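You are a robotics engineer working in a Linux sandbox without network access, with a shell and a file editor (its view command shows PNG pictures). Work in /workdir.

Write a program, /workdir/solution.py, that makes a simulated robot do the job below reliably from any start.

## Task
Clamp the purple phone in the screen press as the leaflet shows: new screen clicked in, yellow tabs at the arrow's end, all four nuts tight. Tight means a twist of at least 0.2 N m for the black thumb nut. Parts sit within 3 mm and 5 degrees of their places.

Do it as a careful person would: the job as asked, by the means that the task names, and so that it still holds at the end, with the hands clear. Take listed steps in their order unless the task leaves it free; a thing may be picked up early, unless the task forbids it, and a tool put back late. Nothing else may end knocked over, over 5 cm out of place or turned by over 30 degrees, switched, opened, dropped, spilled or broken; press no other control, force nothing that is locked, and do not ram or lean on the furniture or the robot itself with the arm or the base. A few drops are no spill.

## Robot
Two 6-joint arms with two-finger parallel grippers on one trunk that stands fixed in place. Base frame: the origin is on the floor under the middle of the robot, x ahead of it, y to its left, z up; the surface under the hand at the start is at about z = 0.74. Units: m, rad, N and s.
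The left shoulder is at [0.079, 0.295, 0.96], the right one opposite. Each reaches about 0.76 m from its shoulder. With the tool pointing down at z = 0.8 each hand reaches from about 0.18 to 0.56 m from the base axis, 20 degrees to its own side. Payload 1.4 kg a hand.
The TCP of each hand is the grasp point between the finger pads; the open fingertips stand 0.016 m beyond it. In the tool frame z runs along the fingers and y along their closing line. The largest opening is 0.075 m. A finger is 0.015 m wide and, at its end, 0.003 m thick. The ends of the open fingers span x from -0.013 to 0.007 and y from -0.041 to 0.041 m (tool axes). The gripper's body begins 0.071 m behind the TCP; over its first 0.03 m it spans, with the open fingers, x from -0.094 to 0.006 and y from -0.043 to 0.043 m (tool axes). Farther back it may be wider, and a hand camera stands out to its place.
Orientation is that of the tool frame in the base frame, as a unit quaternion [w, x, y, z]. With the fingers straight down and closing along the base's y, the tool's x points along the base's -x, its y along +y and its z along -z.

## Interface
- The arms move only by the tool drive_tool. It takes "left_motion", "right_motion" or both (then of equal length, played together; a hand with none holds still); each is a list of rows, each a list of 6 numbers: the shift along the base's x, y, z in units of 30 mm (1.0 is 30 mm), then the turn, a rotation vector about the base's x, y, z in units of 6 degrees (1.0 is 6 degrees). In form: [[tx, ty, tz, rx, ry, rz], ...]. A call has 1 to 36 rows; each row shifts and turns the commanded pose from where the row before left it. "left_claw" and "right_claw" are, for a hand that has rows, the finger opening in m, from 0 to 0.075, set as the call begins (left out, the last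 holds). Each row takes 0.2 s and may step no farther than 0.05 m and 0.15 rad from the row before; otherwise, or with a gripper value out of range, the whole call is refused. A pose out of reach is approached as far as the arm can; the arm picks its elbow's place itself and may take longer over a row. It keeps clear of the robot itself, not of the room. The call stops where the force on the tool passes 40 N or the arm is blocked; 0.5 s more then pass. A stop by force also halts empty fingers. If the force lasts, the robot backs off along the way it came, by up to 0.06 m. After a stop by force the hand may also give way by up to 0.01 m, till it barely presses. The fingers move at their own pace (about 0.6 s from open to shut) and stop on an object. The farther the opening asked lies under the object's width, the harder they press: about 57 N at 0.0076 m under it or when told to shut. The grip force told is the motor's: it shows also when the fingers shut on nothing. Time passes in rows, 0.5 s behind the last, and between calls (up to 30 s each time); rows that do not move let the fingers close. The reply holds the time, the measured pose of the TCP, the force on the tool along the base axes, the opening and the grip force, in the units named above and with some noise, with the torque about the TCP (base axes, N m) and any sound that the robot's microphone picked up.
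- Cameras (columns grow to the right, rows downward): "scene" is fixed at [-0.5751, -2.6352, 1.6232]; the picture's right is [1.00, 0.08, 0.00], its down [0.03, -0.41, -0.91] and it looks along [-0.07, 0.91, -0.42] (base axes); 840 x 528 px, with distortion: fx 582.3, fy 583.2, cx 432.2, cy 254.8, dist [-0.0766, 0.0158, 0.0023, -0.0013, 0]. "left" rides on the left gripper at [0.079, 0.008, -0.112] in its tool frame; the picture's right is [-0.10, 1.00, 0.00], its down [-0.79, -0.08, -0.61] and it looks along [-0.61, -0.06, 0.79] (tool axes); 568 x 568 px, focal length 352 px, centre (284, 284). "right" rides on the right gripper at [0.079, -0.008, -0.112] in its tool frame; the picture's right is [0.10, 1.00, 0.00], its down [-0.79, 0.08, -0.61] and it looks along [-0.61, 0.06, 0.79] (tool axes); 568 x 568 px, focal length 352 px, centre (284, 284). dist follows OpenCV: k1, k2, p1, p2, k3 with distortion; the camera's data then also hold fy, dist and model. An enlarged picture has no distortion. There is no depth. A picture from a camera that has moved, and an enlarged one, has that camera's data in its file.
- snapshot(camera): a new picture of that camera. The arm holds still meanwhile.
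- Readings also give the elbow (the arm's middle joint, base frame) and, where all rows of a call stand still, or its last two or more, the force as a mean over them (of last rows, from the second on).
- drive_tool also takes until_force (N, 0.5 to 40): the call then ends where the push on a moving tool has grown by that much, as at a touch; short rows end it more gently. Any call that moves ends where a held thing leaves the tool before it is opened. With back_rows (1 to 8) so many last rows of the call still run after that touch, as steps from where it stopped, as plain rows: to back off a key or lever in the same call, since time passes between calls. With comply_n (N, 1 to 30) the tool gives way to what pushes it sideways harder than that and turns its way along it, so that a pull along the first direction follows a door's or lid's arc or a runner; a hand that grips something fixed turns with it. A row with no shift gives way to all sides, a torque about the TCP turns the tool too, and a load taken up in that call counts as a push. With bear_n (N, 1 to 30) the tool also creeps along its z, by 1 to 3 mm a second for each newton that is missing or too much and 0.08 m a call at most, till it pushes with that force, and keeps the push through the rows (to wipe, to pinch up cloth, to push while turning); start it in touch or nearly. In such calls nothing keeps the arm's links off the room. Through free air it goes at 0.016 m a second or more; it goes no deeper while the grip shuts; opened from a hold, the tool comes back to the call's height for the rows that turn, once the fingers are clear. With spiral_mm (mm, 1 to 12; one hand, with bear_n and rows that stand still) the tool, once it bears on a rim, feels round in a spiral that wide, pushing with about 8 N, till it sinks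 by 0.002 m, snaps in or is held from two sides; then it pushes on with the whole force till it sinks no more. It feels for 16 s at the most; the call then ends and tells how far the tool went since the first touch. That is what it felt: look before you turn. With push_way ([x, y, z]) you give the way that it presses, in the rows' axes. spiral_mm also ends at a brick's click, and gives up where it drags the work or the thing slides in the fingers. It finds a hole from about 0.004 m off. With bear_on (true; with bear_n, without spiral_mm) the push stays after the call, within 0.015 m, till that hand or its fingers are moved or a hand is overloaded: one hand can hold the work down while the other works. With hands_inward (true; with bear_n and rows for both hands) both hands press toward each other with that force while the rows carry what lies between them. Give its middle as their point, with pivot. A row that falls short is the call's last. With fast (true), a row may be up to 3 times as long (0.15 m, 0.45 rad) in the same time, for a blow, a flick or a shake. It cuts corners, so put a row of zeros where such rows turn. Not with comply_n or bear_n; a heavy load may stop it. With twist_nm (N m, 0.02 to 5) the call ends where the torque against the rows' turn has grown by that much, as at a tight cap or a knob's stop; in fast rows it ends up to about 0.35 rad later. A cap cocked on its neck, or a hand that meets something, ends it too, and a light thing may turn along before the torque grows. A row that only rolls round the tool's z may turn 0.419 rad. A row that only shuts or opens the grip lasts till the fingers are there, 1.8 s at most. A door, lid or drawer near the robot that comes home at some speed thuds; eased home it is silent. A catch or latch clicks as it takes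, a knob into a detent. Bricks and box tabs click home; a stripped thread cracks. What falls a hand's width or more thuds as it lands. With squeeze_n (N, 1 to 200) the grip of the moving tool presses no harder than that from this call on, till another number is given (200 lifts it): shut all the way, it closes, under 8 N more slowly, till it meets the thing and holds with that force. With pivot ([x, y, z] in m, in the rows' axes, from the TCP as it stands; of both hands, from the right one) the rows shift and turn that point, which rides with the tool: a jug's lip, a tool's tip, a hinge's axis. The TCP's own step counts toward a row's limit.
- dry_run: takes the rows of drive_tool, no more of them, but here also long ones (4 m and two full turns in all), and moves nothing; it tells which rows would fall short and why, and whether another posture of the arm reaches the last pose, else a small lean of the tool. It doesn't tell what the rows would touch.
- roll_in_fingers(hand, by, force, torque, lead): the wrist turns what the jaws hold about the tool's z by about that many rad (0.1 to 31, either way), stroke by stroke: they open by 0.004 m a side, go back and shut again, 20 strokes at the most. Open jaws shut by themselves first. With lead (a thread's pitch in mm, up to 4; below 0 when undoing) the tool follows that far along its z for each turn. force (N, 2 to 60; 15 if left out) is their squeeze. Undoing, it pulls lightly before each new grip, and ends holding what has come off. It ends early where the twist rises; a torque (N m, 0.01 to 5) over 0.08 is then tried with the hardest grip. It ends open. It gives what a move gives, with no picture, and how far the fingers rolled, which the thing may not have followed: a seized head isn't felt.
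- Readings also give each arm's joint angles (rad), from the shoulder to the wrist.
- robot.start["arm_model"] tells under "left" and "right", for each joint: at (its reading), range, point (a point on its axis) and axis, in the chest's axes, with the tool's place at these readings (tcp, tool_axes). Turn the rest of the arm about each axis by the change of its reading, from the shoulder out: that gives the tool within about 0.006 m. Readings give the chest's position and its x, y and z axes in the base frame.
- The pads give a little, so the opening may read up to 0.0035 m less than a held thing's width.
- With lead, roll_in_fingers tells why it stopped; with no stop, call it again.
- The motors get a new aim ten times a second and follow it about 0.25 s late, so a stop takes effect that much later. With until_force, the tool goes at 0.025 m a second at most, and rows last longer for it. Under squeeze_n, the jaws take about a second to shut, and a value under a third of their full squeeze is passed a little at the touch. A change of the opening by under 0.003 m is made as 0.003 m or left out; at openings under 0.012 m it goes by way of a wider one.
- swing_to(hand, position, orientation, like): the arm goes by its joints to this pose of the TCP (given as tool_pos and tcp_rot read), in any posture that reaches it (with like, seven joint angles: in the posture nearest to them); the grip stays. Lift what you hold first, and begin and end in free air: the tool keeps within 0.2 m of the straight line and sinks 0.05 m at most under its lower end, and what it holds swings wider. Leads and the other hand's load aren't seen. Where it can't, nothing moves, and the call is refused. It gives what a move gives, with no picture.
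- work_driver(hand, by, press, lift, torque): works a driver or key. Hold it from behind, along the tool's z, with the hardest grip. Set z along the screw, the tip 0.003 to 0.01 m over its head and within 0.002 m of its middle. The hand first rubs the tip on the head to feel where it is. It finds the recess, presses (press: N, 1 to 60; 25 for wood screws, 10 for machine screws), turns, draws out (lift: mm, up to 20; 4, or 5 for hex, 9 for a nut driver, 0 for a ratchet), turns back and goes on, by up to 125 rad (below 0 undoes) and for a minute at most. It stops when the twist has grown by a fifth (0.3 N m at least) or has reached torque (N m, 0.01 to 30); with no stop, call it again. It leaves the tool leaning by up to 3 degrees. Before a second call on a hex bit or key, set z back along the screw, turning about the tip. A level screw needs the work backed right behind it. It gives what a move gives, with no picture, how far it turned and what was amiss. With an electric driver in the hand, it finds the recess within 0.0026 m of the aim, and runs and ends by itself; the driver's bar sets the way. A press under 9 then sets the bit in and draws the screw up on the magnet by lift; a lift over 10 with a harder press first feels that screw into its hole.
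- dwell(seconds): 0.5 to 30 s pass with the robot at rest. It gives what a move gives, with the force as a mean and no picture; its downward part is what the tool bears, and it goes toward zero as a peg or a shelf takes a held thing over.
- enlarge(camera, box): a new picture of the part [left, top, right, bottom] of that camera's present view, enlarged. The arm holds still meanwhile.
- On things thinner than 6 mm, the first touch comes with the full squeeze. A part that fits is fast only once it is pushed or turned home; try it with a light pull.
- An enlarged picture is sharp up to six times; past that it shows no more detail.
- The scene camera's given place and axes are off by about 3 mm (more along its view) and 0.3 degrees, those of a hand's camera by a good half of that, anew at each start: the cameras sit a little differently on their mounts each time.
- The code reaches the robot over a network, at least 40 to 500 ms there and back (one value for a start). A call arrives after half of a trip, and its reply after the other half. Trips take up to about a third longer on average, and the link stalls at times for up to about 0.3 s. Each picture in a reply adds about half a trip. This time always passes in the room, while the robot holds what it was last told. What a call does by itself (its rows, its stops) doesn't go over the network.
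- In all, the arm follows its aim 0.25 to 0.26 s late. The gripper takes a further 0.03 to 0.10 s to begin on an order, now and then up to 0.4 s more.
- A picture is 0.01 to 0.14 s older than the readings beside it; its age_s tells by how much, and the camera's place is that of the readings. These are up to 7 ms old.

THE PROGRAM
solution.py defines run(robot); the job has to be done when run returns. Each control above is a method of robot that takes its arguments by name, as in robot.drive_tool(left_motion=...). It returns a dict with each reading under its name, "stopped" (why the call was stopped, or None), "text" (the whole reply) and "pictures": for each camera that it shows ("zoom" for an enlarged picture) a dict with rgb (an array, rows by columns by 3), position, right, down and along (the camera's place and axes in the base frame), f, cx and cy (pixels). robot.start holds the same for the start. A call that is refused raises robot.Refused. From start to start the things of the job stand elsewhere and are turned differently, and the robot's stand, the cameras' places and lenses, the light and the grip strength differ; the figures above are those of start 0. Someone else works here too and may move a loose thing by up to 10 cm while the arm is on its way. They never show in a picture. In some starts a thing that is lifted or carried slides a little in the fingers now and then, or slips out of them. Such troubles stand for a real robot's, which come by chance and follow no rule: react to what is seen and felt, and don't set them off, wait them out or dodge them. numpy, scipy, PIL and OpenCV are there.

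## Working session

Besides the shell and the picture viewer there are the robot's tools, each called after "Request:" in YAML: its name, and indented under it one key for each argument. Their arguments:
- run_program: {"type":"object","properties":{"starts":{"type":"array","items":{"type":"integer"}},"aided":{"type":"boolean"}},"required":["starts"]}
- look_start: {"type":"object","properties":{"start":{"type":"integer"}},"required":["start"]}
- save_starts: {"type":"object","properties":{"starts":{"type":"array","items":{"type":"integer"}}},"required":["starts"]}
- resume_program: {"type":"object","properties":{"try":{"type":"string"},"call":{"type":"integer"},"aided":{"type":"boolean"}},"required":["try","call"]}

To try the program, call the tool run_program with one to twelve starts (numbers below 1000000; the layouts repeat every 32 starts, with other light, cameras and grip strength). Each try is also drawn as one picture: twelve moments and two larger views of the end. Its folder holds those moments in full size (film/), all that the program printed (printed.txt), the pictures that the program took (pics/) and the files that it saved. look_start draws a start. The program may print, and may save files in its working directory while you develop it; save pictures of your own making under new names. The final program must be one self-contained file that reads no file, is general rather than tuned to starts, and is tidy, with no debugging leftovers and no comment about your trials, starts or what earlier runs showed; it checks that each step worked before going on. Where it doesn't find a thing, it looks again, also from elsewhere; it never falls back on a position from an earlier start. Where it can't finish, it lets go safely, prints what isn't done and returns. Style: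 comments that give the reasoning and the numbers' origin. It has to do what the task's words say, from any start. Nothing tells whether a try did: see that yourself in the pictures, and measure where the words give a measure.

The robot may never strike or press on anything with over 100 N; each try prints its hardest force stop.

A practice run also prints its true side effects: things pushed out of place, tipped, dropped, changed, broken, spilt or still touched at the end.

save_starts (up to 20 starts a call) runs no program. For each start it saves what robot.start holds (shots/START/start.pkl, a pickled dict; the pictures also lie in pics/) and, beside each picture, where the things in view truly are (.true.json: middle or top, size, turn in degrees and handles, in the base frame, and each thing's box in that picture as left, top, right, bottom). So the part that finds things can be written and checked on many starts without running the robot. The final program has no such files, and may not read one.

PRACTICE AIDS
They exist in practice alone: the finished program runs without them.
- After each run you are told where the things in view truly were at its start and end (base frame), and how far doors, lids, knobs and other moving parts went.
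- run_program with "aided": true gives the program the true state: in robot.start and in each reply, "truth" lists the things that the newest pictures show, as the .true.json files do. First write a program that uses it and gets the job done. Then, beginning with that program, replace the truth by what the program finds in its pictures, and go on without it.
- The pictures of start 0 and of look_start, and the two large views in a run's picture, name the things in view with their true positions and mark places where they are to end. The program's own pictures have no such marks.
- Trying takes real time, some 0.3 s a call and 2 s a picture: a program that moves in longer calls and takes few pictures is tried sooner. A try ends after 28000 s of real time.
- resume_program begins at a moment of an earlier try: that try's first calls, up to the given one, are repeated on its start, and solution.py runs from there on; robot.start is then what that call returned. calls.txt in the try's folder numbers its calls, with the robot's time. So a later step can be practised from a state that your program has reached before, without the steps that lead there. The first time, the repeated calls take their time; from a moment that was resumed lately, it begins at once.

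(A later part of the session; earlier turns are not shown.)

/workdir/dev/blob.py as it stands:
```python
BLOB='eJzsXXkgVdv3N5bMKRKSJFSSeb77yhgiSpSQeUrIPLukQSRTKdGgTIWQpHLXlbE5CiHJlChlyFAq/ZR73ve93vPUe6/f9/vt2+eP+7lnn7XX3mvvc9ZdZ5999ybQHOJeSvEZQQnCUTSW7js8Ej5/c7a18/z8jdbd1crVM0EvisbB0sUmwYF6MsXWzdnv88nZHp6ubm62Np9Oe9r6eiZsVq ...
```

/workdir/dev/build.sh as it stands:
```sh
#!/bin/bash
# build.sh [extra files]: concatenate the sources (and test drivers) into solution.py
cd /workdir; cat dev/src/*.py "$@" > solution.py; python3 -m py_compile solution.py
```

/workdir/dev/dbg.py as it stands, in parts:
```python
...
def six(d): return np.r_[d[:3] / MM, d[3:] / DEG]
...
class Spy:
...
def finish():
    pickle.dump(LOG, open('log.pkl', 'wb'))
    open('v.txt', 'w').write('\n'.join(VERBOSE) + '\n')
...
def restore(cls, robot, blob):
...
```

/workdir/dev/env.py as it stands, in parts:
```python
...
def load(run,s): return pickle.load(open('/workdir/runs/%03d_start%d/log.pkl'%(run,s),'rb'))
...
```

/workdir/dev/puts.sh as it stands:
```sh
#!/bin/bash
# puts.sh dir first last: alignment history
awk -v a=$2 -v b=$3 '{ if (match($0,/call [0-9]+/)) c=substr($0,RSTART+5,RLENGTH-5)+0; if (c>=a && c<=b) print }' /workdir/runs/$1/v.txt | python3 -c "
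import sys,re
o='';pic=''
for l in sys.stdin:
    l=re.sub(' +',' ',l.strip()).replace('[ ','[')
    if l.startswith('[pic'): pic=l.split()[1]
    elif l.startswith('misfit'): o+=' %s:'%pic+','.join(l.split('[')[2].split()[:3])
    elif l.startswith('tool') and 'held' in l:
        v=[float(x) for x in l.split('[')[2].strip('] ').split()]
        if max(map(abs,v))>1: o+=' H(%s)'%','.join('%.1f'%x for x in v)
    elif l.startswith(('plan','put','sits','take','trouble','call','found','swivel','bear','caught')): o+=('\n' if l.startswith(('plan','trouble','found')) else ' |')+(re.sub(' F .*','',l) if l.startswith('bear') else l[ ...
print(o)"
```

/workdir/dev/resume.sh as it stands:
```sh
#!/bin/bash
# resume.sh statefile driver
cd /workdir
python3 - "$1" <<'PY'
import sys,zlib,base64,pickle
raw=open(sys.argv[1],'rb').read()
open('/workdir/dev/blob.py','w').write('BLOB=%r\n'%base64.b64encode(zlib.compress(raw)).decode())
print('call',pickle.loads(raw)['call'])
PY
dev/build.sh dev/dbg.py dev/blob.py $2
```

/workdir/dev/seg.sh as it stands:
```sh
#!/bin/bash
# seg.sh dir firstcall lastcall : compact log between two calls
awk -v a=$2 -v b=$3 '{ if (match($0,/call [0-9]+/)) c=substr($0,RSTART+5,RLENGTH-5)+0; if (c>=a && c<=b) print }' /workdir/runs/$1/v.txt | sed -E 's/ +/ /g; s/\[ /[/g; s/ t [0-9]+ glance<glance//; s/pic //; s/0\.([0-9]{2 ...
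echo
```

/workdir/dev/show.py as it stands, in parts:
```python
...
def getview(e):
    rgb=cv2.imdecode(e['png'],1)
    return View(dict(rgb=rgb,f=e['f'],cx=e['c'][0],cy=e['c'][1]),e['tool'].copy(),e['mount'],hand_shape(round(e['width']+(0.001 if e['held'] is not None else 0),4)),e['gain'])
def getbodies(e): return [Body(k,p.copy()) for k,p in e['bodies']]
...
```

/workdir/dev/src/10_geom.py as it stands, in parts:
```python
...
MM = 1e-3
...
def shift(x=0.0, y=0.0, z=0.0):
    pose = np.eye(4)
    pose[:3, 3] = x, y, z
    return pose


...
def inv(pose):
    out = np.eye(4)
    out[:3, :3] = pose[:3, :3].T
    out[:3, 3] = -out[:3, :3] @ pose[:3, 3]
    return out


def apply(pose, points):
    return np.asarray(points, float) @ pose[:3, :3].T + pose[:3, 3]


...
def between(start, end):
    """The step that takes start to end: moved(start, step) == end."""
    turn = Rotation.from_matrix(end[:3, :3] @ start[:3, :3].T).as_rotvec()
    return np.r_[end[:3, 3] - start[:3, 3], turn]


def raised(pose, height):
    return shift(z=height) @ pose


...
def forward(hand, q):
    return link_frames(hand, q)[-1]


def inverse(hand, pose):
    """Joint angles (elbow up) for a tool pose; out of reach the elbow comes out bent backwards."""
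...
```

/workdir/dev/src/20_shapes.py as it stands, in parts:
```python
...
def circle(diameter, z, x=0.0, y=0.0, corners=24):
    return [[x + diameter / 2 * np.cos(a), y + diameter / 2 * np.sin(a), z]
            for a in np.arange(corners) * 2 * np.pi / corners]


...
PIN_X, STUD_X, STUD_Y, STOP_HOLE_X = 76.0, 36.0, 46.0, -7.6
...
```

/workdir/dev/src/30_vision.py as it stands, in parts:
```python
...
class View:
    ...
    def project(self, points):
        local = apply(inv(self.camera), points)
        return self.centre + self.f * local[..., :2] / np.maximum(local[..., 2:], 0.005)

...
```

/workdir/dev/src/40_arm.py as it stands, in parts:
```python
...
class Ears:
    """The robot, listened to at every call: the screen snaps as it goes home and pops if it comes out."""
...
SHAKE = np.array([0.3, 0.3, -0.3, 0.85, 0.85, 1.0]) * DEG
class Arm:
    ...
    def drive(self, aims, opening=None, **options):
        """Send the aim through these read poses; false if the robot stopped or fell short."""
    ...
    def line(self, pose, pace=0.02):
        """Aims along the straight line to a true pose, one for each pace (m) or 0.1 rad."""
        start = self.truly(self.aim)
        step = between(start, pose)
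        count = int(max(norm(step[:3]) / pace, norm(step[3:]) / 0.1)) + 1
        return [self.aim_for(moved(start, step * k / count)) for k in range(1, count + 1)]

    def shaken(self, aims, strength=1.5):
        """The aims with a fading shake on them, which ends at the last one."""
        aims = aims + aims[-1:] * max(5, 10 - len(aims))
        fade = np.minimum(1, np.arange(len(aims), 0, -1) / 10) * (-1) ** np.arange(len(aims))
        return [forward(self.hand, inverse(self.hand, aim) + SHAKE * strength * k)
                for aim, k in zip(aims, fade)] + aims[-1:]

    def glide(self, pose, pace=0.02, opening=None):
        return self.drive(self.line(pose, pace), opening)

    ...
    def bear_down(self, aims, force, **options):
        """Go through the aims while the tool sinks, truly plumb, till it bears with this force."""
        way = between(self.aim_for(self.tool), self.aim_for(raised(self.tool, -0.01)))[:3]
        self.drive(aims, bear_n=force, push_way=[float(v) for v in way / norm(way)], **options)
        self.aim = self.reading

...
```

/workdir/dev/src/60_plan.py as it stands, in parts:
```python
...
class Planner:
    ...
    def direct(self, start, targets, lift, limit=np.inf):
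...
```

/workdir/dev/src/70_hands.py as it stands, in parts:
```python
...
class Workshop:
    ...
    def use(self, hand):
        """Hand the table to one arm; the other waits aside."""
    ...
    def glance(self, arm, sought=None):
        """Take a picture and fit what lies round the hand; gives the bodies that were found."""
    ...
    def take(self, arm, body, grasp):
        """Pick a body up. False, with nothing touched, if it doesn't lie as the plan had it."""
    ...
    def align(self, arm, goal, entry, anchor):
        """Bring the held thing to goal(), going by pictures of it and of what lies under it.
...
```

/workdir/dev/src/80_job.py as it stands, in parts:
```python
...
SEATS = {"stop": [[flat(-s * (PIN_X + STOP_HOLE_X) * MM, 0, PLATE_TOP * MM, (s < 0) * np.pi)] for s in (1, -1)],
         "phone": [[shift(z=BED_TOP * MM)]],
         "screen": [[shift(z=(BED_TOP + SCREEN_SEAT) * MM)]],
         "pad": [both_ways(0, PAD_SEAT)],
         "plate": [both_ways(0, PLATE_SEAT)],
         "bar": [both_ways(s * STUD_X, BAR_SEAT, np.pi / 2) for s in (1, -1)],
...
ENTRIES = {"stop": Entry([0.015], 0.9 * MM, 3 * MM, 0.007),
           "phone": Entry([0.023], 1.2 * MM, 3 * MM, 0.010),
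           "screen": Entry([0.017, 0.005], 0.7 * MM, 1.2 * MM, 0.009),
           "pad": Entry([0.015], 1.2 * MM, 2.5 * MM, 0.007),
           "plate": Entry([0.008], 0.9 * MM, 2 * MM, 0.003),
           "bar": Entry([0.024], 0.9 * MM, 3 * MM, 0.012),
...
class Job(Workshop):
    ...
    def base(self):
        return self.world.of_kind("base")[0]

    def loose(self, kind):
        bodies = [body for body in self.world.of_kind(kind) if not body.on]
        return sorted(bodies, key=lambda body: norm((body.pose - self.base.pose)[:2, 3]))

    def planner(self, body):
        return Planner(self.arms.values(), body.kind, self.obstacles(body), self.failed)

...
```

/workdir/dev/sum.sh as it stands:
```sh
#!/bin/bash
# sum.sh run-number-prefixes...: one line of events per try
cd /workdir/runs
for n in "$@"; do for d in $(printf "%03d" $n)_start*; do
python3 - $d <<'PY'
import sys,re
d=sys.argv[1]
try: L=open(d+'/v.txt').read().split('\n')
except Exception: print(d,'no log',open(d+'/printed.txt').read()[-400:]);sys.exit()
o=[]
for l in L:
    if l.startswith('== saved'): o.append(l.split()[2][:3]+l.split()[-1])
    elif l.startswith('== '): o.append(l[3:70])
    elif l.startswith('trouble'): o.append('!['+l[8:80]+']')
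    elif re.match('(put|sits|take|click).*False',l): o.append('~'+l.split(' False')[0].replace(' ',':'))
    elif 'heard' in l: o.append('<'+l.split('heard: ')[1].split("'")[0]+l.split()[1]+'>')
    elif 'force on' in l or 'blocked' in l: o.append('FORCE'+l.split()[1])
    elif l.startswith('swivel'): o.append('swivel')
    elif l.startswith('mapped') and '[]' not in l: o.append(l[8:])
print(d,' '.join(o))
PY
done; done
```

```bash
cd /workdir/dev; ./sum.sh 38 | cut -c1-900
```

```text
038_start1 sur37 sto93 pho127 scr155 <snap162> cli163 pad188 pla240 bar297 ![334 lost sight of the nut] ![350 lost sight of the nut] ~take:nut nut449 <pop1189> <snap1191> <pop1209> <snap1210> <pop1211> <pop1213> <snap1216> <pop1226> <snap1228> <pop1244> <snap1245> <pop1246> <snap1248> <pop1249> <snap1250> <pop1303> <snap1304> <pop1305> <snap1307> <pop1310> <snap1312> <pop1360> <snap1361> <pop1364> <snap1365> <pop1441> <snap1442> <pop1443> <snap1444> tig1455 DONE 1455 2233
038_start10 sur40 sto96 pho119 scr150 <snap156> cli157 pad180 pla235 ~sits:bar ~sits:bar ~sits:bar ![337 lost sight of the bar] ![355 lost sight of the bar] ![373 lost sight of the bar] ![391 lost sight of the bar] ![412 lost sight of the bar] ![429 lost sight of the bar] ![447 lost sight of the bar] ![455 the bar would not go onto its place (lost sight of the bar)] FAILED in bar 455 176, in steps
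038_start2 sur37 ![41 lost sight of the stop] ![92 lost sight of the stop] ![106 lost sight of the stop] ![119 lost sight of the stop] ![130 lost sight of the stop] ![145 lost sight of the stop] ![158 lost sight of the stop] ![169 lost sight of the stop] ![180 lost sight of the stop] ![191 lost sight of the stop] ![202 lost sight of the stop] ![210 the stop would not go onto its place (lost sight of the stop)] FAILED in stop 210 6, in steps
038_start21 sur37 ![43 lost sight of the stop] ![56 lost sight of the stop] ![69 lost sight of the stop] ![83 lost sight of the stop] ![96 lost sight of the stop] ![110 lost sight of the stop] ![123 lost sight of the stop] ![136 lost sight of the stop] ![149 lost sight of the stop] ![162 lost sight of the stop] ![170 the stop would not go onto its place (lost sight of the stop)] FAILED in stop 170 6, in steps
038_start3 sur38 ![42 lost sight of the stop] sto103 pho129 scr151 <snap158> cli159 pad183 pla238 bar285 ~take:nut nut427 <pop1149> <snap1150> tig1156 DONE 1156 1890
```

```bash
cd /workdir/dev; ./seg.sh 038_start21 37 70 330; ./puts.sh 038_start2 60 120
```

```text
 [15 call 37 t 43 calibrate_mount<survey_pictures]; mapped, missing []; == saved survey at call 37; plan stop left 1.3 yaw -90 pitch 20 lean 0 tip [-4.8 0. 12.7] to [579.5 159.6 756.3]
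[16 call 41]; caught up stop [1.2 -7.4 0. 0. 0. 0. ]; tool [-2.7 0.7 -0.2 0.1 -0.1 0. ] base:.85 stop:.98 stop:.99; settle left [-0.7 -0.3 0.3 0. -0. 0.3] F [1.8 -0.4 -0.2]
[17 call 43]; tool [-0.1 0.1 -0.2 -0. 0. -0. ] base:.77 stop:.95; trouble 43 lost sight of the stop; grip left 0.045000000000000005 -> 0.045 0.0 F [-0.1 -0.3 -0.8]
[18 call 47 t 82 pictures_round<find_again]
[19 call 49 t 84 pictures_round<find_again]
[20 call 51 t 86 pictures_round<find_again]; mapped, missing []; found stop [(array([406.6, 194.8, 736.3]), 5), (array([414.7, 135.4, 740.2]), 0)]; plan stop left 1.3 yaw -90 pitch 20 lean 0 tip [-4.8 0. 12.7] to [578.4 160.1 756.3]
[21 call 54]; tool [-0.6 1.4 -0.3 0.1 0. 0.2] base:.81 stop:.99 stop:.55; settle left [0.4 -1. -0.6 -0.3 0.1 -0.2] F [-0.5 0.4 -0.3]
[22 call 56]; tool [-0.4 -0.3 -0.7 0.1 0.1 -0.2] base:.71 stop:1.00; trouble 56 lost sight of the stop; grip left 0.045000000000000005 -> 0.045 0.1 F [0.9 -0.3 0.3]
[23 call 60 t 102 pictures_round<find_again]
[24 call 62 t 103 pictures_round<find_again]
[25 call 64 t 105 pictures_round<find_again]; mapped, missing []; found stop [(array([408.7, 198.7, 735.4]), 7), (array([414.7, 135.7, 740.1]), 0)]; plan stop left 1.3 yaw -90 pitch 20 lean 0 tip [-4.8 0. 12.7] to [577.5 160.5 756.4]
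[26 call 67]; tool [-0.8 -1.1 -0.4 -0. 0.1 -0.2] base:.80 stop:1.00 stop:.52; settle left [-0.4 -0.3 0.1 -0. 0.1 0.1] F [-1.9 -0.3 0.3]
[27 call 69]; tool [-0. 0.5 -0.3 0. 0. 0.1] base:.72 stop:.99; trouble 69 lost sight of the stop; grip left 0.045000000000000005 -> 0.045 0.0 F [-1.6 0.8 0.6]; 

 |caught up base [3.9 -3.7 0. 0. -0. -0.1] 24:0.8,-1.1,1.6 25:-0.1,0.2,0.1 25:-0.1,0.2,15.1 |bear 3 {} z 782.5 26:-0.4,-0.1,-0.3 26:-0.4,-0.1,-0.3 |put True 27:-0.4,-0.3,-0.2 |sits stop True 1.0
plan stop left 0.0 yaw 90 pitch -0 lean 0 tip [-4.8 0. 11. ] to [448.3 255.1 756.2] |take stop True |call 92 drive_tool stopped stopped in row 7 (left hand): the held thing left the tool; the commanded
trouble 92 lost sight of the stop 30:-41.5,14.4,36.2
found stop [(array([383.1, 308.9, 744.4]), 7)]
plan stop left 2.2 yaw -0 pitch 10 lean 0 tip [-4.8 0. 11.9] to [447.6 257.2 755.9]
trouble 106 lost sight of the stop
found stop [(array([379. , 309.9, 750.3]), 4)]
plan stop left 2.2 yaw -0 pitch 10 lean 0 tip [-4.8 0. 11.9] to [446.7 257.8 756.2]
trouble 119 lost sight of the stop
```

```bash
cd /workdir/dev && ./puts.sh 038_start10 236 360 | cut -c1-420; cat multi.py show.py | head -60
```

```text
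 H(0.7,-0.1,-1.5,-0.1,-0.0,-0.1) |take bar True H(-1.5,-0.1,0.4,0.0,1.0,0.3) 74:-0.2,-1.3,0.6 75:0.1,0.3,-0.6 75:0.1,0.3,23.4 |bear 3 {} z 810.9 76:-0.6,-0.6,6.2 76:-0.6,-0.6,6.2 |put True 77:-0.8,-1.1,-1.4 |sits bar True 0.99
plan bar left 0.0 yaw 180 pitch -0 lean 0 tip [0. 0. 1.5] to [428.7 288.6 788.7] H(0.9,-0.0,-1.1,-0.0,0.1,-0.1) |take bar True H(-1.5,-0.1,3.0,0.0,-1.1,0.2) 82:-0.1,0.3,-0.3 82:-0.1,0.3,23.7 |bear 3 {} z 828.6 83:0.3,2.6,20.7 |call 279 drive_tool stopped stopped in row 3 (left hand): it sank and bears again, or is held from t |bear 5 {'spiral_mm': 4} z 815.5 84:-1.5,-1.5,6.4 |put True 85:-2.1,-1.3,4.5 |sits bar False
plan bar left 0.0 yaw -0 pitch -0 lean 0 tip [0. 0. 1.5] to [428.1 288.5 788.6] |take bar True 90:-0.,-0.,-0.1 90:-0.,-0.,23.9 |bear 3 {} z 823.7 91:-0.,-1.4,19.1 |call 302 drive_tool stopped stopped in row 3 (left hand): it sank and bears again, or is held from t |bear 5 {'spiral_mm': 4} z 810.7 92:0.4,2.6,5.2 |put True 93:0.3,2.3,4. |sits bar False 0.95
plan bar left 0.0 yaw -0 pitch -0 lean 0 tip [0. 0. 1.5] to [428.6 289.1 788.7] |take bar True 98:0.2,-0.2,-0.6 98:0.2,-0.2,23.4 |bear 3 {} z 824.9 99:0.7,-0.3,19.4 |call 325 drive_tool stopped stopped in row 3 (left hand): it sank and bears again, or is held from t |bear 5 {'spiral_mm': 4} z 811.0 H(0.1,0.0,0.1,0.0,-1.2,0.1) 100:0.5,2.6,5.4 |put True 101:0.5,2.4,4. |sits bar False 0.94
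plan bar left 0.0 yaw -0 pitch -0 lean 0 tip [0. 0. 1.5] to [428.7 289.1 788.8] |call 337 drive_tool stopped stopped in row 5 (left hand): the held thing left the tool; the commande
trouble 337 lost sight of the bar
found bar [(array([428.8, 287.1, 787. ]), 7)]
plan bar left 2.0 yaw -0 pitch -0 lean 0 tip [0. 0. 1.5] skew to [428.8 289. 788.8] |caught up bar [1.3 2.5 0. 0. -0. 0.4]
trouble 355 lost sight of the bar
# multi.py cols size run:start:id ...   (RAW=1 for no outlines)
from show import *
ims=[];names=[];cache={}
for a in sys.argv[3:]:
    r,s,i=map(int,a.split(':'))
    if (r,s) not in cache: cache[r,s]=load(r,s)
    e=cache[r,s][i];v=getview(e);B=[] if os.environ.get('RAW') else getbodies(e)
    ims.append(draw(v,B,k=1));names.append(f'{s}:{i}')
montage(ims,int(sys.argv[1]),int(sys.argv[2]),names)
# show.py run start cols size ids...   (id 'a-b' range; prefix c: crop centre)
from env import *
import os
def getview(e):
    rgb=cv2.imdecode(e['png'],1)
    return View(dict(rgb=rgb,f=e['f'],cx=e['c'][0],cy=e['c'][1]),e['tool'].copy(),e['mount'],hand_shape(round(e['width']+(0.001 if e['held'] is not None else 0),4)),e['gain'])
def getbodies(e): return [Body(k,p.copy()) for k,p in e['bodies']]
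if __name__=='__main__':
    L=load(int(sys.argv[1]),int(sys.argv[2]));ids=[]
    for a in sys.argv[5:]:
        if '-' in a[1:]: x,y=a.split('-');ids+=range(int(x),int(y)+1)
        else: ids.append(int(a))
    ims=[]
    for i in ids:
        v=getview(L[i]);B=[] if os.environ.get('RAW') else getbodies(L[i]);im=draw(v,B,k=1)
        if os.environ.get('CROP'): x0,y0,x1,y1=map(int,os.environ['CROP'].split(','));im=draw(v,B,k=2)[2*y0:2*y1,2*x0:2*x1]
        ims.append(im)
    montage(ims,int(sys.argv[3]),int(sys.argv[4]),[f"{i} {L[i]['tag'][:22]}" for i in ids])
```

```bash
cd /workdir/dev && python3 multi.py 3 440 38:21:16 38:21:17 38:21:21 38:2:30 38:2:34 38:10:93
```

```text
(no output)
```

View /workdir/dev/v.png

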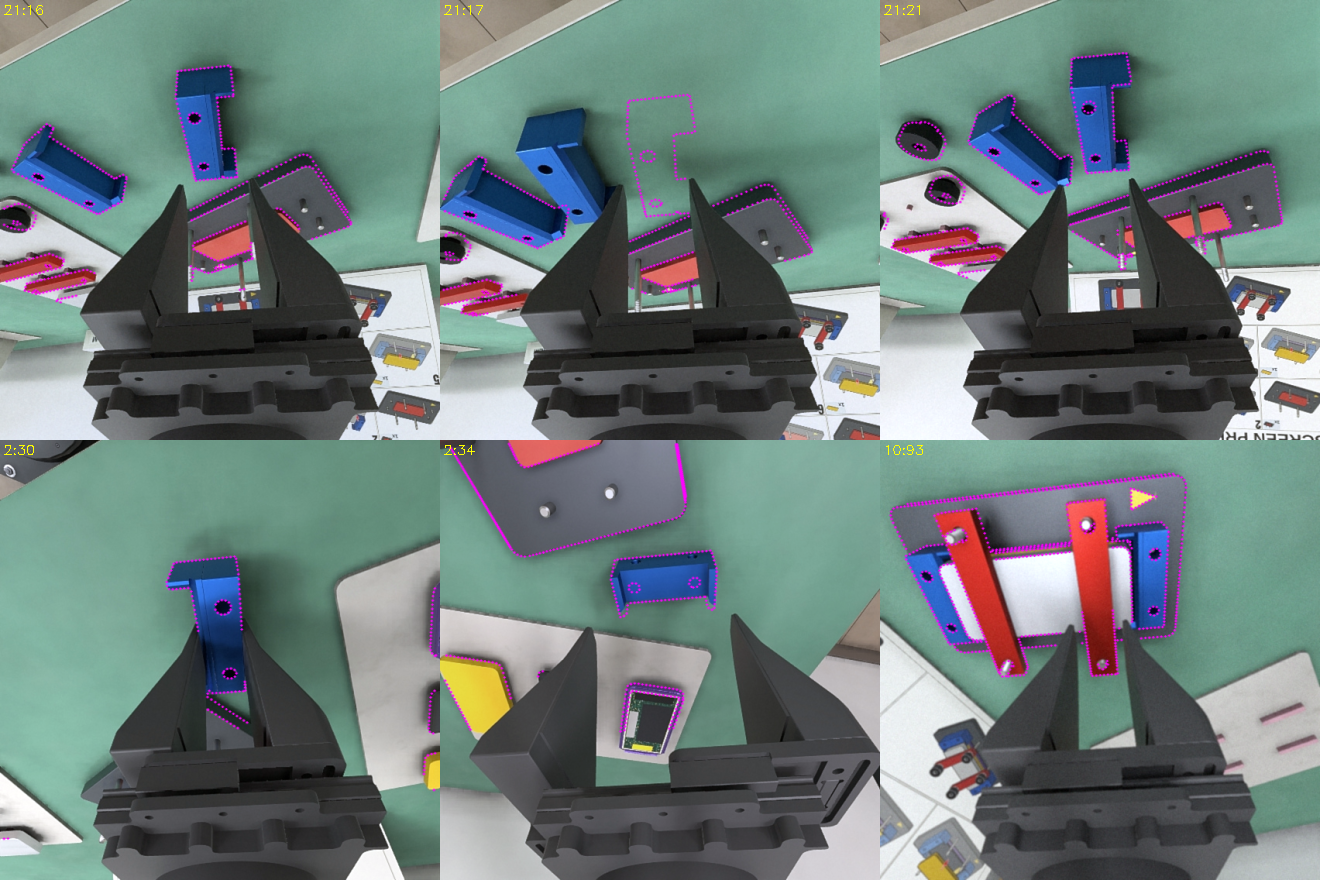

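```bash
cd /workdir/dev && ./seg.sh 038_start10 274 306 420 | grep -v '^\[8[6-9]'; grep -H "left the tool" ../runs/*/v.txt | cut -c8-70; grep -h "misfit\|^sits" ../runs/038_start{1,3,10}/v.txt | grep -B1 "^sits" | grep -v '^--' | paste - - | sed -E 's/ +/ /g' | cut -c1-110
```

```text
 [81 call 274]; tool [0.6 -0.4 0.5 0. -0.1 -0.1] base:.71 phone:.57 pad:.92 stop:1.00 bar:.78 stop:.93 plate:1.00 held .83 [-1.5 -0.1 3. 0. -1.1 0.2]; settle left [0.1 0.1 -0.1 0. 0.1 0.1] F [0.7 0. 0.3]
[82 call 276]; tool [-0.2 0.1 -0.2 0. 0.1 -0. ] base:.71 phone:.52 pad:.80 stop:1.00 bar:.74 stop:.91 plate:1.00 held .86 [0. 0. 0. -0. 0. 0.]; misfit bar [0.4 -0.2] [-0.1 0.3 -0.3 0.1 0.2 0.1]; misfit bar [0.4 23.8] [-0.1 0.3 23.7 0.1 0.2 0.1]; bear 3 {} z 828.6 F [-3.5 0.6 5.7] t 661
[83 call 278]; tool [0.4 0.4 0.8 0.1 -0.1 0. ] base:.74 pad:.81 stop:1.00 bar:.72 stop:.93 plate:1.00 held .85 [-0. -0. 0. 0. 0. -0.]; misfit bar [2.7 21.3] [0.3 2.6 20.7 0.7 -0.1 0.2]; call 279 drive_tool  in row 3 (left hand): it sank and bears again, or is held from two sides; the comm []; bear 5 {'spiral_mm': 4} z 815.5 F [-0.2 1.2 0.9] t 672
[84 call 280]; tool [-0.5 0.4 -0.3 0. 0.1 0.1] base:.73 phone:.52 pad:.79 stop:.94 bar:.71 stop:.94 plate:1.00 held .83 [-0. -0. -0. 0. -0. 0.]; misfit bar [2.6 8.7] [-1.5 -1.5 6.4 0.8 -2.8 -0. ]; put True; grip left 0.0268 -> 0.0272 0.2 F [-2.6 0.6 0.6]
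[85 call 283]; tool [-0.2 -0. -0.4 0. 0.1 -0. ] base:.72 phone:.53 pad:.96 stop:.97 bar:.84 stop:.94 bar:.99 plate:1.00; misfit bar [2.5 5.2] [-2.1 -1.3 4.5 -0.7 -0. 0. ]; sits bar False .99; plan bar left 0.0 yaw -0 pitch -0 lean 0 tip [0. 0. 1.5] to [428.1 288.5 788.6]
[90 call 299]; tool [0. -0.3 -0.3 0. -0. -0. ] base:.78 phone:.91 pad:.88 stop:.94 bar:.66 stop:.89 plate:.98 held .82 [-0. -0. -0. -0. 0. -0.]; misfit bar [0.1 -0.1] [-0. -0. -0.1 0. 0.1 -0.1]; misfit bar [0.1 23.9] [-0. -0. 23.9 0. 0.1 -0.1]; bear 3 {} z 823.7 F [-2.9 -0.5 3.3] t 718
[91 call 301]; tool [0.4 -0. 0.6 -0. -0.1 0. ] base:.80 phone:.87 pad:.92 stop:.90 bar:.60 stop:.86 plate:.98 held .81 [-0. -0. 0. -0. 0. -0.]; misfit bar [1.5 19.4] [-0. -1.4 19.1 -0.4 -0.3 -0.1]; call 302 drive_tool  in row 3 (left hand): it sank and bears again, or is held from two sides; the comm []; bear 5 {'spiral_mm': 4} z 810.7 F [0.2 -0.9 1.8] t 727
[92 call 303]; tool [0.1 -1. -0.3 -0. -0. -0.1] base:.80 phone:.81 pad:.89 stop:.94 bar:.57 stop:.93 plate:1.00 held .84 [-0. 0. -0. 0. -0. 0.]; misfit bar [2.9 6.2] [0.4 2.6 5.2 -0.9 0.4 0. ]; put True; grip left 0.0268 -> 0.0264 0.1 F [0.6 -0.7 0.6]
[93 call 306]; tool [0.4 -0.1 -0.6 0. -0.1 -0. ] base:.92 phone:.57 pad:.87 stop:.90 bar:.70 stop:.92 bar:.95 plate:1.00; misfit bar [2.3 4.5] [0.3 2.3 4. 0.5 0.2 0. ]; sits bar False .95; plan bar left 0.0 yaw -0 pitch -0 lean 0 tip [0. 0. 1.5] to [428.6 289.1 788.7]; 

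/023_start0/v.txt:  call 455 drive_tool stopped stopped in row 
/023_start0/v.txt:8 sq 45 43.9: 0.14/-0.8 heard: pop0.18/-1.6 0
/023_start0/v.txt:  call 461 drive_tool stopped stopped in row 
/023_start0/v.txt:9 sq 200 57.4: 0.34/-2.4 0.00/0.0 stopped in 
/028_start2/v.txt:  call 214 drive_tool stopped stopped in row 
/038_start10/v.txt:  call 337 drive_tool stopped stopped in row
/038_start2/v.txt:  call 92 drive_tool stopped stopped in row 7
 misfit stop [ 0.8 -0.3] [ 0.7 -0.4 -0.5 -0.3 0.1 0. ]	sits stop True 0.9
 misfit stop [ 0.9 -0.7] [ 0.6 0.3 -0.9 -0.3 0.1 0.2]	sits stop True 0.93
 misfit phone [1.6 0.5] [ 0.6 1.3 0.2 -0.2 -0.1 -0.2]	sits phone True 0.87
 misfit screen [0.4 0. ] [ 0.2 0. 0. -0. -0. 0.1]	sits screen True 0.91
 misfit pad [1.3 0.4] [ 0.2 0.7 0.3 -0.1 -0.1 -0.5]	sits pad True 0.99
 misfit plate [1. 0.8] [ 0.9 0.1 0.8 -0. -0.1 -0.1]	sits plate True 0.99
 misfit bar [ 1. -0.8] [ 0.9 0.4 -0.9 -0.2 -0. -0.1]	sits bar True 0.83
 misfit bar [ 0.4 -1.4] [-0. 0.2 -1.8 0.2 -0.3 -0.2]	sits bar True 0.91
 misfit nut [ 0. -0.5] [-0. 0. -0.5 -0. -0.1 0. ]	sits nut True 0.81
 misfit nut [ 0.2 -0.5] [ 0.2 0. -0.5 0. 0.7 0. ]	sits nut True 0.75
 misfit nut [ 0. -0.2] [-0. -0. -0.2 0.1 0. 0. ]	sits nut True 0.9
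 misfit nut [ 0. -0.2] [-0. 0. -0.2 0. -0. -0. ]	sits nut True 0.96
 misfit stop [ 0.4 -1.1] [-0.1 0.2 -1.1 0. -0. -0.2]	sits stop True 0.93
 misfit stop [ 1. -0.2] [-0.5 0.6 -0.3 -0.2 0. 0.1]	sits stop True 0.93
 misfit phone [1.4 0.7] [-0.3 1.2 0.3 0.3 0.2 -0.3]	sits phone True 0.94
 misfit screen [0.8 0.1] [ 0.1 0.6 0.1 0. 0. -0.2]	sits screen True 1.0
 misfit pad [1.7 0.2] [-1. 1.2 0.2 -0.1 0. 0.1]	sits pad True 0.99
 misfit plate [1.2 1. ] [ 0.7 0.7 0.7 -0.2 0. 0.2]	sits plate True 0.91
 misfit bar [ 0.6 -0.9] [ 0.5 -0.2 -1.3 0.4 -0.3 -0. ]	sits bar True 0.94
 misfit bar [ 0.6 -1.3] [ 0.5 0.3 -1.5 -0.3 0. -0.1]	sits bar True 0.92
 misfit nut [ 0.3 -0.2] [ 0.2 0. -0.2 -0.1 0.8 0. ]	sits nut True 0.91
 misfit nut [ 0.2 -0.1] [ 0.1 -0. -0.1 -0.1 0.4 0. ]	sits nut True 0.69
 misfit nut [ 0.1 -0.3] [ 0. -0. -0.3 0.2 0.2 0. ]	sits nut True 0.87
 misfit nut [ 0.2 -0.4] [-0.2 -0. -0.4 0.1 -0.5 0. ]	sits nut True 0.91
 misfit stop [ 0.6 -0.4] [ 0.1 0.4 -0.5 0.1 0.2 -0.5]	sits stop True 0.96
 misfit stop [ 0.8 -0.7] [-0.5 0.1 -0.9 0.1 -0.3 0.2]	sits stop True 0.94
 misfit phone [0.9 1.8] [-0.7 0.6 1. -0. 0.7 0. ]	sits phone True 0.93
 misfit screen [0.5 0.1] [ 0.3 -0. 0.1 0. 0. 0.2]	sits screen True 1.0
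 misfit pad [1.7 1.6] [-0.9 0.8 1.5 -0.1 0. -0.5]	sits pad True 0.99
 misfit plate [0.6 1.2] [0.4 0.3 0.9 0.2 0.1 0.1]	sits plate True 1.0
 misfit bar [ 1.5 -0.4] [-0.8 -1.1 -1.4 0.9 -0.4 -0.1]	sits bar True 0.99
 misfit bar [2.5 5.2] [-2.1 -1.3 4.5 -0.7 -0. 0. ]	sits bar False 0.99
 misfit bar [2.3 4.5] [0.3 2.3 4. 0.5 0.2 0. ]	sits bar False 0.95
 misfit bar [2.4 4.3] [0.5 2.4 4. 0.3 0. 0. ]	sits bar False 0.94
```

```bash
cd /workdir/dev && cat > t31.py <<'EOF'
from show import *
L=load(38,10);ims=[]
for i in (77,85,93,101):
    e=L[i];v=getview(e);B=getbodies(e);base=[b for b in B if b.kind=='base'][0]
    raw=cv2.imdecode(e['png'],1)[...,::-1]
    sx=STUD_X if i==77 else -STUD_X
    for sy in (1,-1):
        P=lambda z:v.project(apply(base.pose,np.array([sx,sy*STUD_Y,z])*MM))
        c=P(60);k=7;h=23
        M=np.array([[k,0,k*(h-c[0])],[0,k,k*(h-c[1])]],float)
        im=cv2.warpAffine(np.ascontiguousarray(raw),M,(2*h*k,2*h*k),flags=cv2.INTER_CUBIC)
        for z,col in ((58.5,(0,255,0)),(70,(255,255,0))):
            pts=v.project(apply(base.pose,np.array(circle(7.2 if z<60 else 4.2,z,sx,sy*STUD_Y))*MM))
            for p in pts: cv2.circle(im,tuple(np.rint(M@np.r_[p,1]).astype(int)),1,col,-1)
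        cv2.putText(im,str(i),(5,15),0,.5,(0,255,255));ims.append(im)
cv2.imwrite('v.png',np.vstack([np.hstack(ims[0::2]),np.hstack(ims[1::2])]))
EOF
python3 t31.py
```

```text
(no output)
```

View /workdir/dev/v.png

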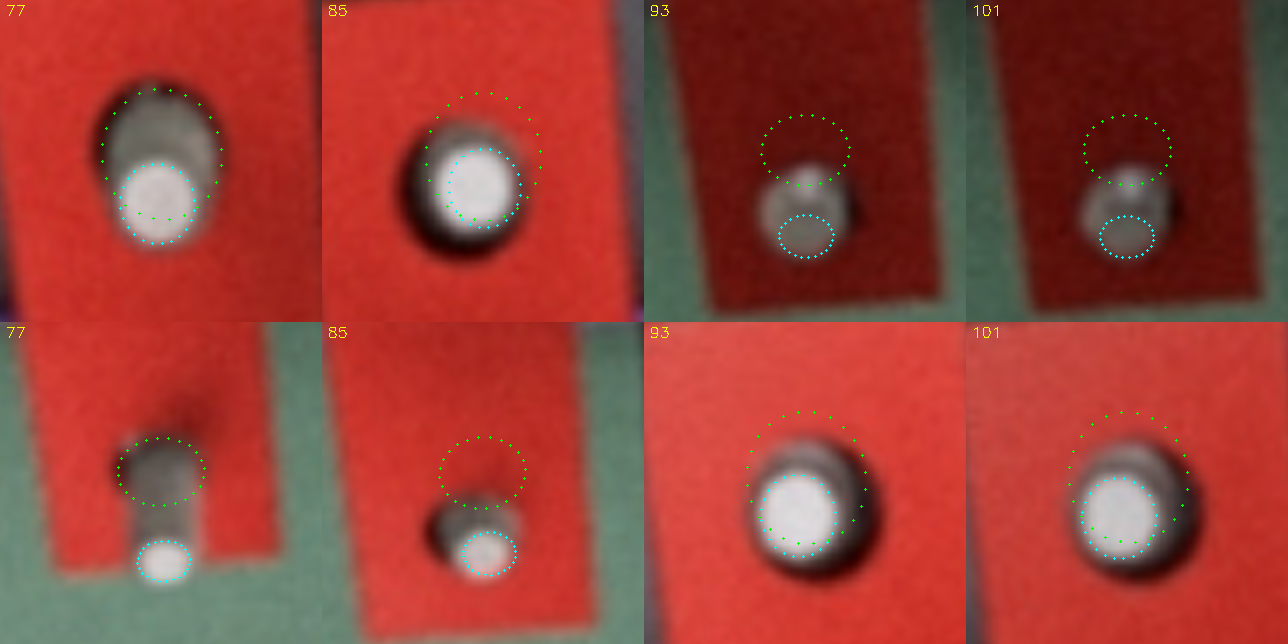

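```bash
cd /workdir/dev && for s in 1 3 10; do ./puts.sh 038_start$s 0 460 | grep -o "bear [35][^|]*|[^|]*|\?sits [a-z]*\|spiral[^|]*" | sed -E 's/bear 3 \{\} z [0-9.]+ //; s/ [0-9]+:[^ ]+ \|put True.*sits//' | tr '\n' ';' | cut -c1-700; echo; done
cat > d16.py <<'EOF'
def run(robot):
    w = restore(Job, Ears(Spy(robot)), BLOB)
    body = w.loose('bar')[0]
    poses = sorted(SEATS['bar'], key=lambda poses: (w.base.pose @ poses[0])[0, 3])[0]
    way = w.planner(body).direct(body.pose, [(0., w.base.pose @ p) for p in poses], 0.024)
    arm = w.use(way.arm.hand); w.take(arm, body, way.grasp)
    T = lambda: w.base.pose @ poses[way.index]
    E = ENTRIES['bar']
    def dither(aims, s): return [forward(arm.hand, inverse(arm.hand, a) + SHAKE * s * (-1) ** k) for k, a in enumerate(aims)] + aims[-1:]
    def st():
        w.glance(arm, w.base); d = six(between(T(), body.pose)); return f'({d[0]:.1f},{d[1]:.1f},{d[2]:.1f})'
    S = {'shake': lambda: arm.bear_down(arm.shaken([arm.aim] * 9), 3),
         'still': lambda: arm.bear_down([arm.aim] * 10, 3),
         'dith.6': lambda: arm.bear_down(dither([arm.aim] * 10, .6), 3),
         'line': lambda: arm.drive(dither(arm.line(raised(T(), 0.015) @ inv(arm.in_hand), 0.001), .6))}
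    out = {k: [] for k in S}
    for rep in range(5):
        for k, f in S.items():
            arm.glide(raised(T(), 0.03) @ inv(arm.in_hand), 0.004); w.glance(arm, w.base)
            w.align(arm, lambda: raised(T(), 0.024), E, w.base)
            d = six(between(T(), body.pose)); f(); out[k].append(f'({d[0]:.1f},{d[1]:.1f})>' + st())
    for k in S: print(k, ' '.join(out[k]))
    for rep in range(3):
        arm.glide(raised(T(), 0.03) @ inv(arm.in_hand), 0.004); w.glance(arm, w.base)
        w.align(arm, lambda: shift(0, 0.0025 * (-1) ** rep) @ raised(T(), 0.024), E, w.base)
        arm.bear_down([arm.aim] * 3, 5, spiral_mm=4); o = 'spiral' + st()
        arm.bear_down(arm.shaken([arm.aim] * 9), 3); o += ' wiggle' + st()
        arm.bear_down(arm.shaken([arm.aim] * 9), 8); print(o, 'wiggle8', st())
    finish()
EOF
./resume.sh runs/038_start10/plate.state dev/d16.py
```

```text
22:1.5,-0.1,-0.9 stop;29:0.9,0.3,-1.3 stop;37:0.7,0.3,2. phone;53:0.4,-0.6,0.3 pad;66:0.8,0.4,-0.4 plate;75:1.7,0.6,2. bar;82:-0.2,0.2,6.2 bar;91:-0.4,0.1,0.2 nut;114:0.5,-0.5,0. nut;124:-0.,-0.,-0.3 nut;136:0.1,0.1,0. nut;

26:0.3,0.3,-1.4 stop;33:-0.3,0.7,-1. stop;40:-0.3,0.8,5. phone;55:-1.2,-0.,2.5 pad;68:0.9,0.3,0.2 plate;75:2.2,0.2,0.1 bar;82:1.2,0.5,4. bar;92:0.7,-0.1,-0.5 nut;102:0.3,0.3,-0.1 nut;111:0.8,-0.1,-1.3 nut;130:-0.3,0.5,-0.1 nut;

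22:0.2,0.3,-0.6 stop;30:-0.4,0.1,-1.1 stop;37:-0.1,0.4,4.6 phone;54:0.3,-1.2,-0.6 pad;spiral_mm': 4} z 796.2 H(0.9,-0.1,-0.1,0.1,4.2,0.2) 64:11.5,-4.6,2.2 H(-0.3,-0.0,-0.3,-0.0,-2.1,0.0) 67:-0.5,0.5,-1.5 67:-0.5,0.5,6.5 ;68:0.5,0.2,-0. plate;76:-0.6,-0.6,6.2 bar;bear 5 {'spiral_mm': 4} z 815.5 bar;bear 5 {'spiral_mm': 4} z 810.7 bar;bear 5 {'spiral_mm': 4} z 811.0 H(0.1,0.0,0.1,0.0,-1.2,0.1) bar;

call 235
```

Request:
resume_program:
  try: "038_start10"
  call: 235

```text
start 10: the program ran to its end; ended at 1217 s after 262 calls; force stops 0; side effects: press plate is still touched; press bar is still touched; picture: runs/039_start10/film.png
truly, at the start (base frame, m): screen press base middle [0.445, 0.276, 0.775], turned -23.0 degrees; purple phone middle [0.298, 0.569, 0.756], turned -82.0 degrees; yellow cushion pad middle [0.477, 0.593, 0.756], turned -82.0 degrees; pressure plate middle [0.505, 0.027, 0.757], turned -92.0 degrees; blue end stop middle [0.28, 0.337, 0.753], turned 33.0 degrees; red clamp bar middle [0.43, 0.029, 0.757], turned -92.0 degrees; blue end stop middle [0.289, 0.197, 0.753], turned 1.0 degrees; red clamp bar middle [0.375, 0.031, 0.757], turned -92.0 degrees; new black screen middle [0.387, 0.581, 0.753], turned -82.0 degrees; black thumb nut middle [0.305, 0.119, 0.753], turned -92.0 degrees; black thumb nut middle [0.228, 0.111, 0.748], turned 176.0 degrees; black thumb nut middle [0.235, -0.001, 0.748], turned -123.0 degrees; black thumb nut middle [0.236, -0.091, 0.748], turned 169.0 degrees; clamp rest middle [0.415, 0.03, 0.746], turned -92.0 degrees; leaflet middle [0.7, 0.295, 0.873], turned -91.0 degrees
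truly, at the end (base frame, m): screen press base middle [0.445, 0.276, 0.775], turned -23.0 degrees; purple phone middle [0.446, 0.276, 0.766], turned -23.0 degrees; yellow cushion pad middle [0.447, 0.276, 0.774], turned -23.0 degrees; pressure plate middle [0.447, 0.277, 0.783], turned -23.0 degrees; blue end stop middle [0.382, 0.303, 0.769], turned 159.0 degrees; red clamp bar middle [0.412, 0.289, 0.795], turned -113.0 degrees; blue end stop middle [0.509, 0.249, 0.769], turned -23.0 degrees; red clamp bar middle [0.375, 0.031, 0.757], turned -92.0 degrees; black thumb nut middle [0.305, 0.119, 0.753], turned -92.0 degrees; black thumb nut middle [0.228, 0.111, 0.748], turned 176.0 degrees; black thumb nut middle [0.235, -0.001, 0.748], turned -123.0 degrees; black thumb nut middle [0.236, -0.091, 0.748], turned 169.0 degrees; clamp rest middle [0.415, 0.03, 0.746], turned -92.0 degrees; leaflet middle [0.7, 0.295, 0.873], turned -91.0 degrees; knurled thumb screw middle [0.408, -0.585, 0.783], turned -90.0 degrees; phone rest middle [0.387, 0.581, 0.746], turned -82.0 degrees
shake (-0.4,-0.1)>(-0.3,-0.4,6.2) (0.0,0.4)>(-0.9,-0.9,6.3) (-0.0,-0.1)>(-0.6,1.2,20.0) (0.2,-0.4)>(-1.7,-1.3,6.0) (-0.1,-0.0)>(-1.2,-0.2,7.5)
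still (0.5,0.6)>(-0.1,0.9,20.6) (-0.3,-0.4)>(-0.4,-0.8,15.6) (-0.2,-0.4)>(-0.0,-0.4,19.7) (0.3,0.5)>(-0.3,0.6,19.6) (0.5,-0.0)>(-1.1,0.1,11.6)
dith.6 (-0.1,0.3)>(1.1,0.6,19.9) (0.2,0.2)>(0.2,0.4,20.1) (0.7,-0.3)>(1.0,0.3,19.8) (-0.1,-0.2)>(-0.1,0.5,19.6) (0.1,0.2)>(-0.7,-0.1,11.5)
line (0.0,-0.6)>(-0.2,-0.9,14.8) (0.3,0.2)>(-0.1,1.0,20.1) (-0.3,0.1)>(0.5,0.7,19.7) (-0.4,0.2)>(1.8,3.1,21.1) (-0.1,-0.1)>(-0.1,0.8,14.5)
spiral(0.1,-1.1,7.0) wiggle(0.1,-0.7,-0.2) wiggle8 (0.5,0.1,-0.5)
spiral(-0.9,0.4,6.9) wiggle(-0.7,0.4,0.5) wiggle8 (-0.5,0.6,-0.2)
spiral(-0.1,-1.3,6.5) wiggle(0.3,-0.9,7.2) wiggle8 (-0.0,-0.5,0.6)
```

```bash
cd /workdir/dev && cat > turns.sh <<'EOF'
#!/bin/bash
# turns.sh dir: the drawing-up strokes
python3 - /workdir/runs/$1/v.txt <<'PY'
import sys,re
o='';last=None;n={}
for l in open(sys.argv[1]):
    if l.startswith('stroke'): o+=re.sub(r' +',' ',re.sub(r'yaw \S+ |lean.*\] ','',l.strip()))[7:]+'; '
    m=re.match(r'turn (\d) h (\S+) sup \S+ tw (\S+) got (\S+) (\w+) Tz (\S+)',l)
    if m:
        if m[3]=='0.25': n[m[1]]=n.get(m[1],0)+1; continue
        if m[3]!=last: o+=f'\n{n if n else ""}tw{m[3]}: '; n={}
        last=m[3]; o+=f'{m[1]}:{m[4]}{"!" if m[5]=="True" else ""}(h{float(m[2]):.1f},{m[6]}) '
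    elif 'heard' in l and last: o+=''.join(x[0].upper() for x in re.findall('pop|snap|crack|thud',l))+' '
    elif l.startswith('trouble') and last: o+=l.strip()+' '
print(o)
PY
EOF
chmod +x turns.sh; ./turns.sh 038_start1; ./turns.sh 038_start3
```

```text
[519. 286.2 803.7] left pitch -0 200; [626. 239.2 803. ] left pitch 50 130; [608.3 309. 802.9] left pitch 40 140; [536.9 216.4 803.6] left pitch 10 200; 
{'0': 8, '2': 13, '3': 14, '1': 9}tw0.06: 0:99(h0.0,0.03) 3:99(h-0.0,0.08) 1:99(h-0.0,0.04) 2:99(h-0.1,0.09) 0:99(h-0.3,0.04) 1:99(h-0.3,-0.01) 3:4!(h-0.1,-0.02) 2:99(h-0.4,0.03) 1:99(h-0.6,0.08) 0:99(h-0.7,0.05) 2:99(h-0.8,0.1) 1:99(h-0.9,0.04) 0:99(h-1.0,0.07) 2:99(h-1.1,0.11) 1:99(h-1.1,0.09) 0:99(h-1.3,0.11) 2:99(h-1.3,0.1) 1:13!(h-1.1,0.02) 0:99(h-1.6,0.0) 2:9!(h-1.4,-0.05) 0:24!(h-1.7,-0.03) 
tw0.15: 0:44!(h-1.9,-0.06) 2:49(h-1.5,0.12) 3:49(h-0.4,0.01) 1:49(h-1.2,0.15) 2:2!(h-1.4,-0.25) 3:48(h-0.6,0.07) P 1:11!(h-1.2,0.01) S 3:49(h-0.7,0.05) P S P P S 3:37!(h-0.9,-0.03) P 
tw0.27: 0:2!(h-1.8,-0.19) S 2:2!(h-1.4,-0.37) P S P S P S 3:3!(h-0.9,-0.2) 1:3!(h-1.3,-0.18) 
tw0.4: 0:11!(h-1.9,-0.1) 2:68(h-1.6,0.54) P S P S P S 3:68(h-1.1,0.11) 1:49!(h-1.5,0.0) 2:14!(h-1.5,0.06) P S P S 3:17!(h-1.3,-0.05) 0:66!(h-2.2,-0.11) 2:10!(h-1.5,-0.26) 3:11!(h-1.3,-0.08) 1:35!(h-1.5,-0.07) 0:5!(h-2.2,0.01) 2:32!(h-1.6,-0.29) P S P 3:3!(h-1.2,-0.03) S 1:4!(h-1.6,-0.01) 
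[545.9 153.4 803.8] left pitch 10 200; [439.9 203.3 803.7] left pitch -0 200; [455.9 133.1 804.1] left pitch -0 200; [529.9 223.6 803.5] left pitch 10 200; 
{'0': 9, '1': 8, '2': 8, '3': 8}tw0.06: 3:100(h0.1,0.07) 1:99(h0.0,0.06) 2:99(h-0.1,0.07) 3:100(h-0.1,0.09) 0:99(h-0.3,0.07) 1:100(h-0.2,0.07) 2:99(h-0.3,0.09) 1:99(h-0.5,0.05) 3:100(h-0.5,0.04) 0:99(h-0.7,0.06) 2:99(h-0.7,0.09) 1:99(h-0.8,0.02) 3:99(h-0.8,0.04) 2:99(h-1.0,0.03) 1:99(h-1.1,0.05) 0:100(h-1.1,0.05) 3:99(h-1.2,0.03) 2:99(h-1.2,0.1) 1:69!(h-1.3,0.03) 0:99(h-1.5,0.06) 3:69!(h-1.4,-0.07) 2:81!(h-1.5,-0.07) 0:55!(h-1.6,-0.02) 
tw0.15: 0:35!(h-1.7,-0.11) 1:49(h-1.3,0.19) 2:43!(h-1.6,-0.07) 3:48(h-1.5,0.18) 1:8!(h-1.4,-0.02) 3:3!(h-1.5,-0.07) 
tw0.27: 0:58!(h-1.9,-0.01) 1:33!(h-1.4,-0.07) 2:44!(h-1.8,-0.04) 3:58(h-1.6,0.3) 3:30!(h-1.6,-0.03) 
tw0.4: 0:67(h-2.0,0.42) 1:54!(h-1.6,-0.15) 2:52!(h-2.0,-0.02) 3:35!(h-1.7,-0.04) 0:31!(h-2.1,-0.04) 0:5!(h-2.0,-0.1) 1:16!(h-1.6,-0.01) 2:18!(h-2.0,0.01) P S 3:16!(h-1.8,-0.19) 
```

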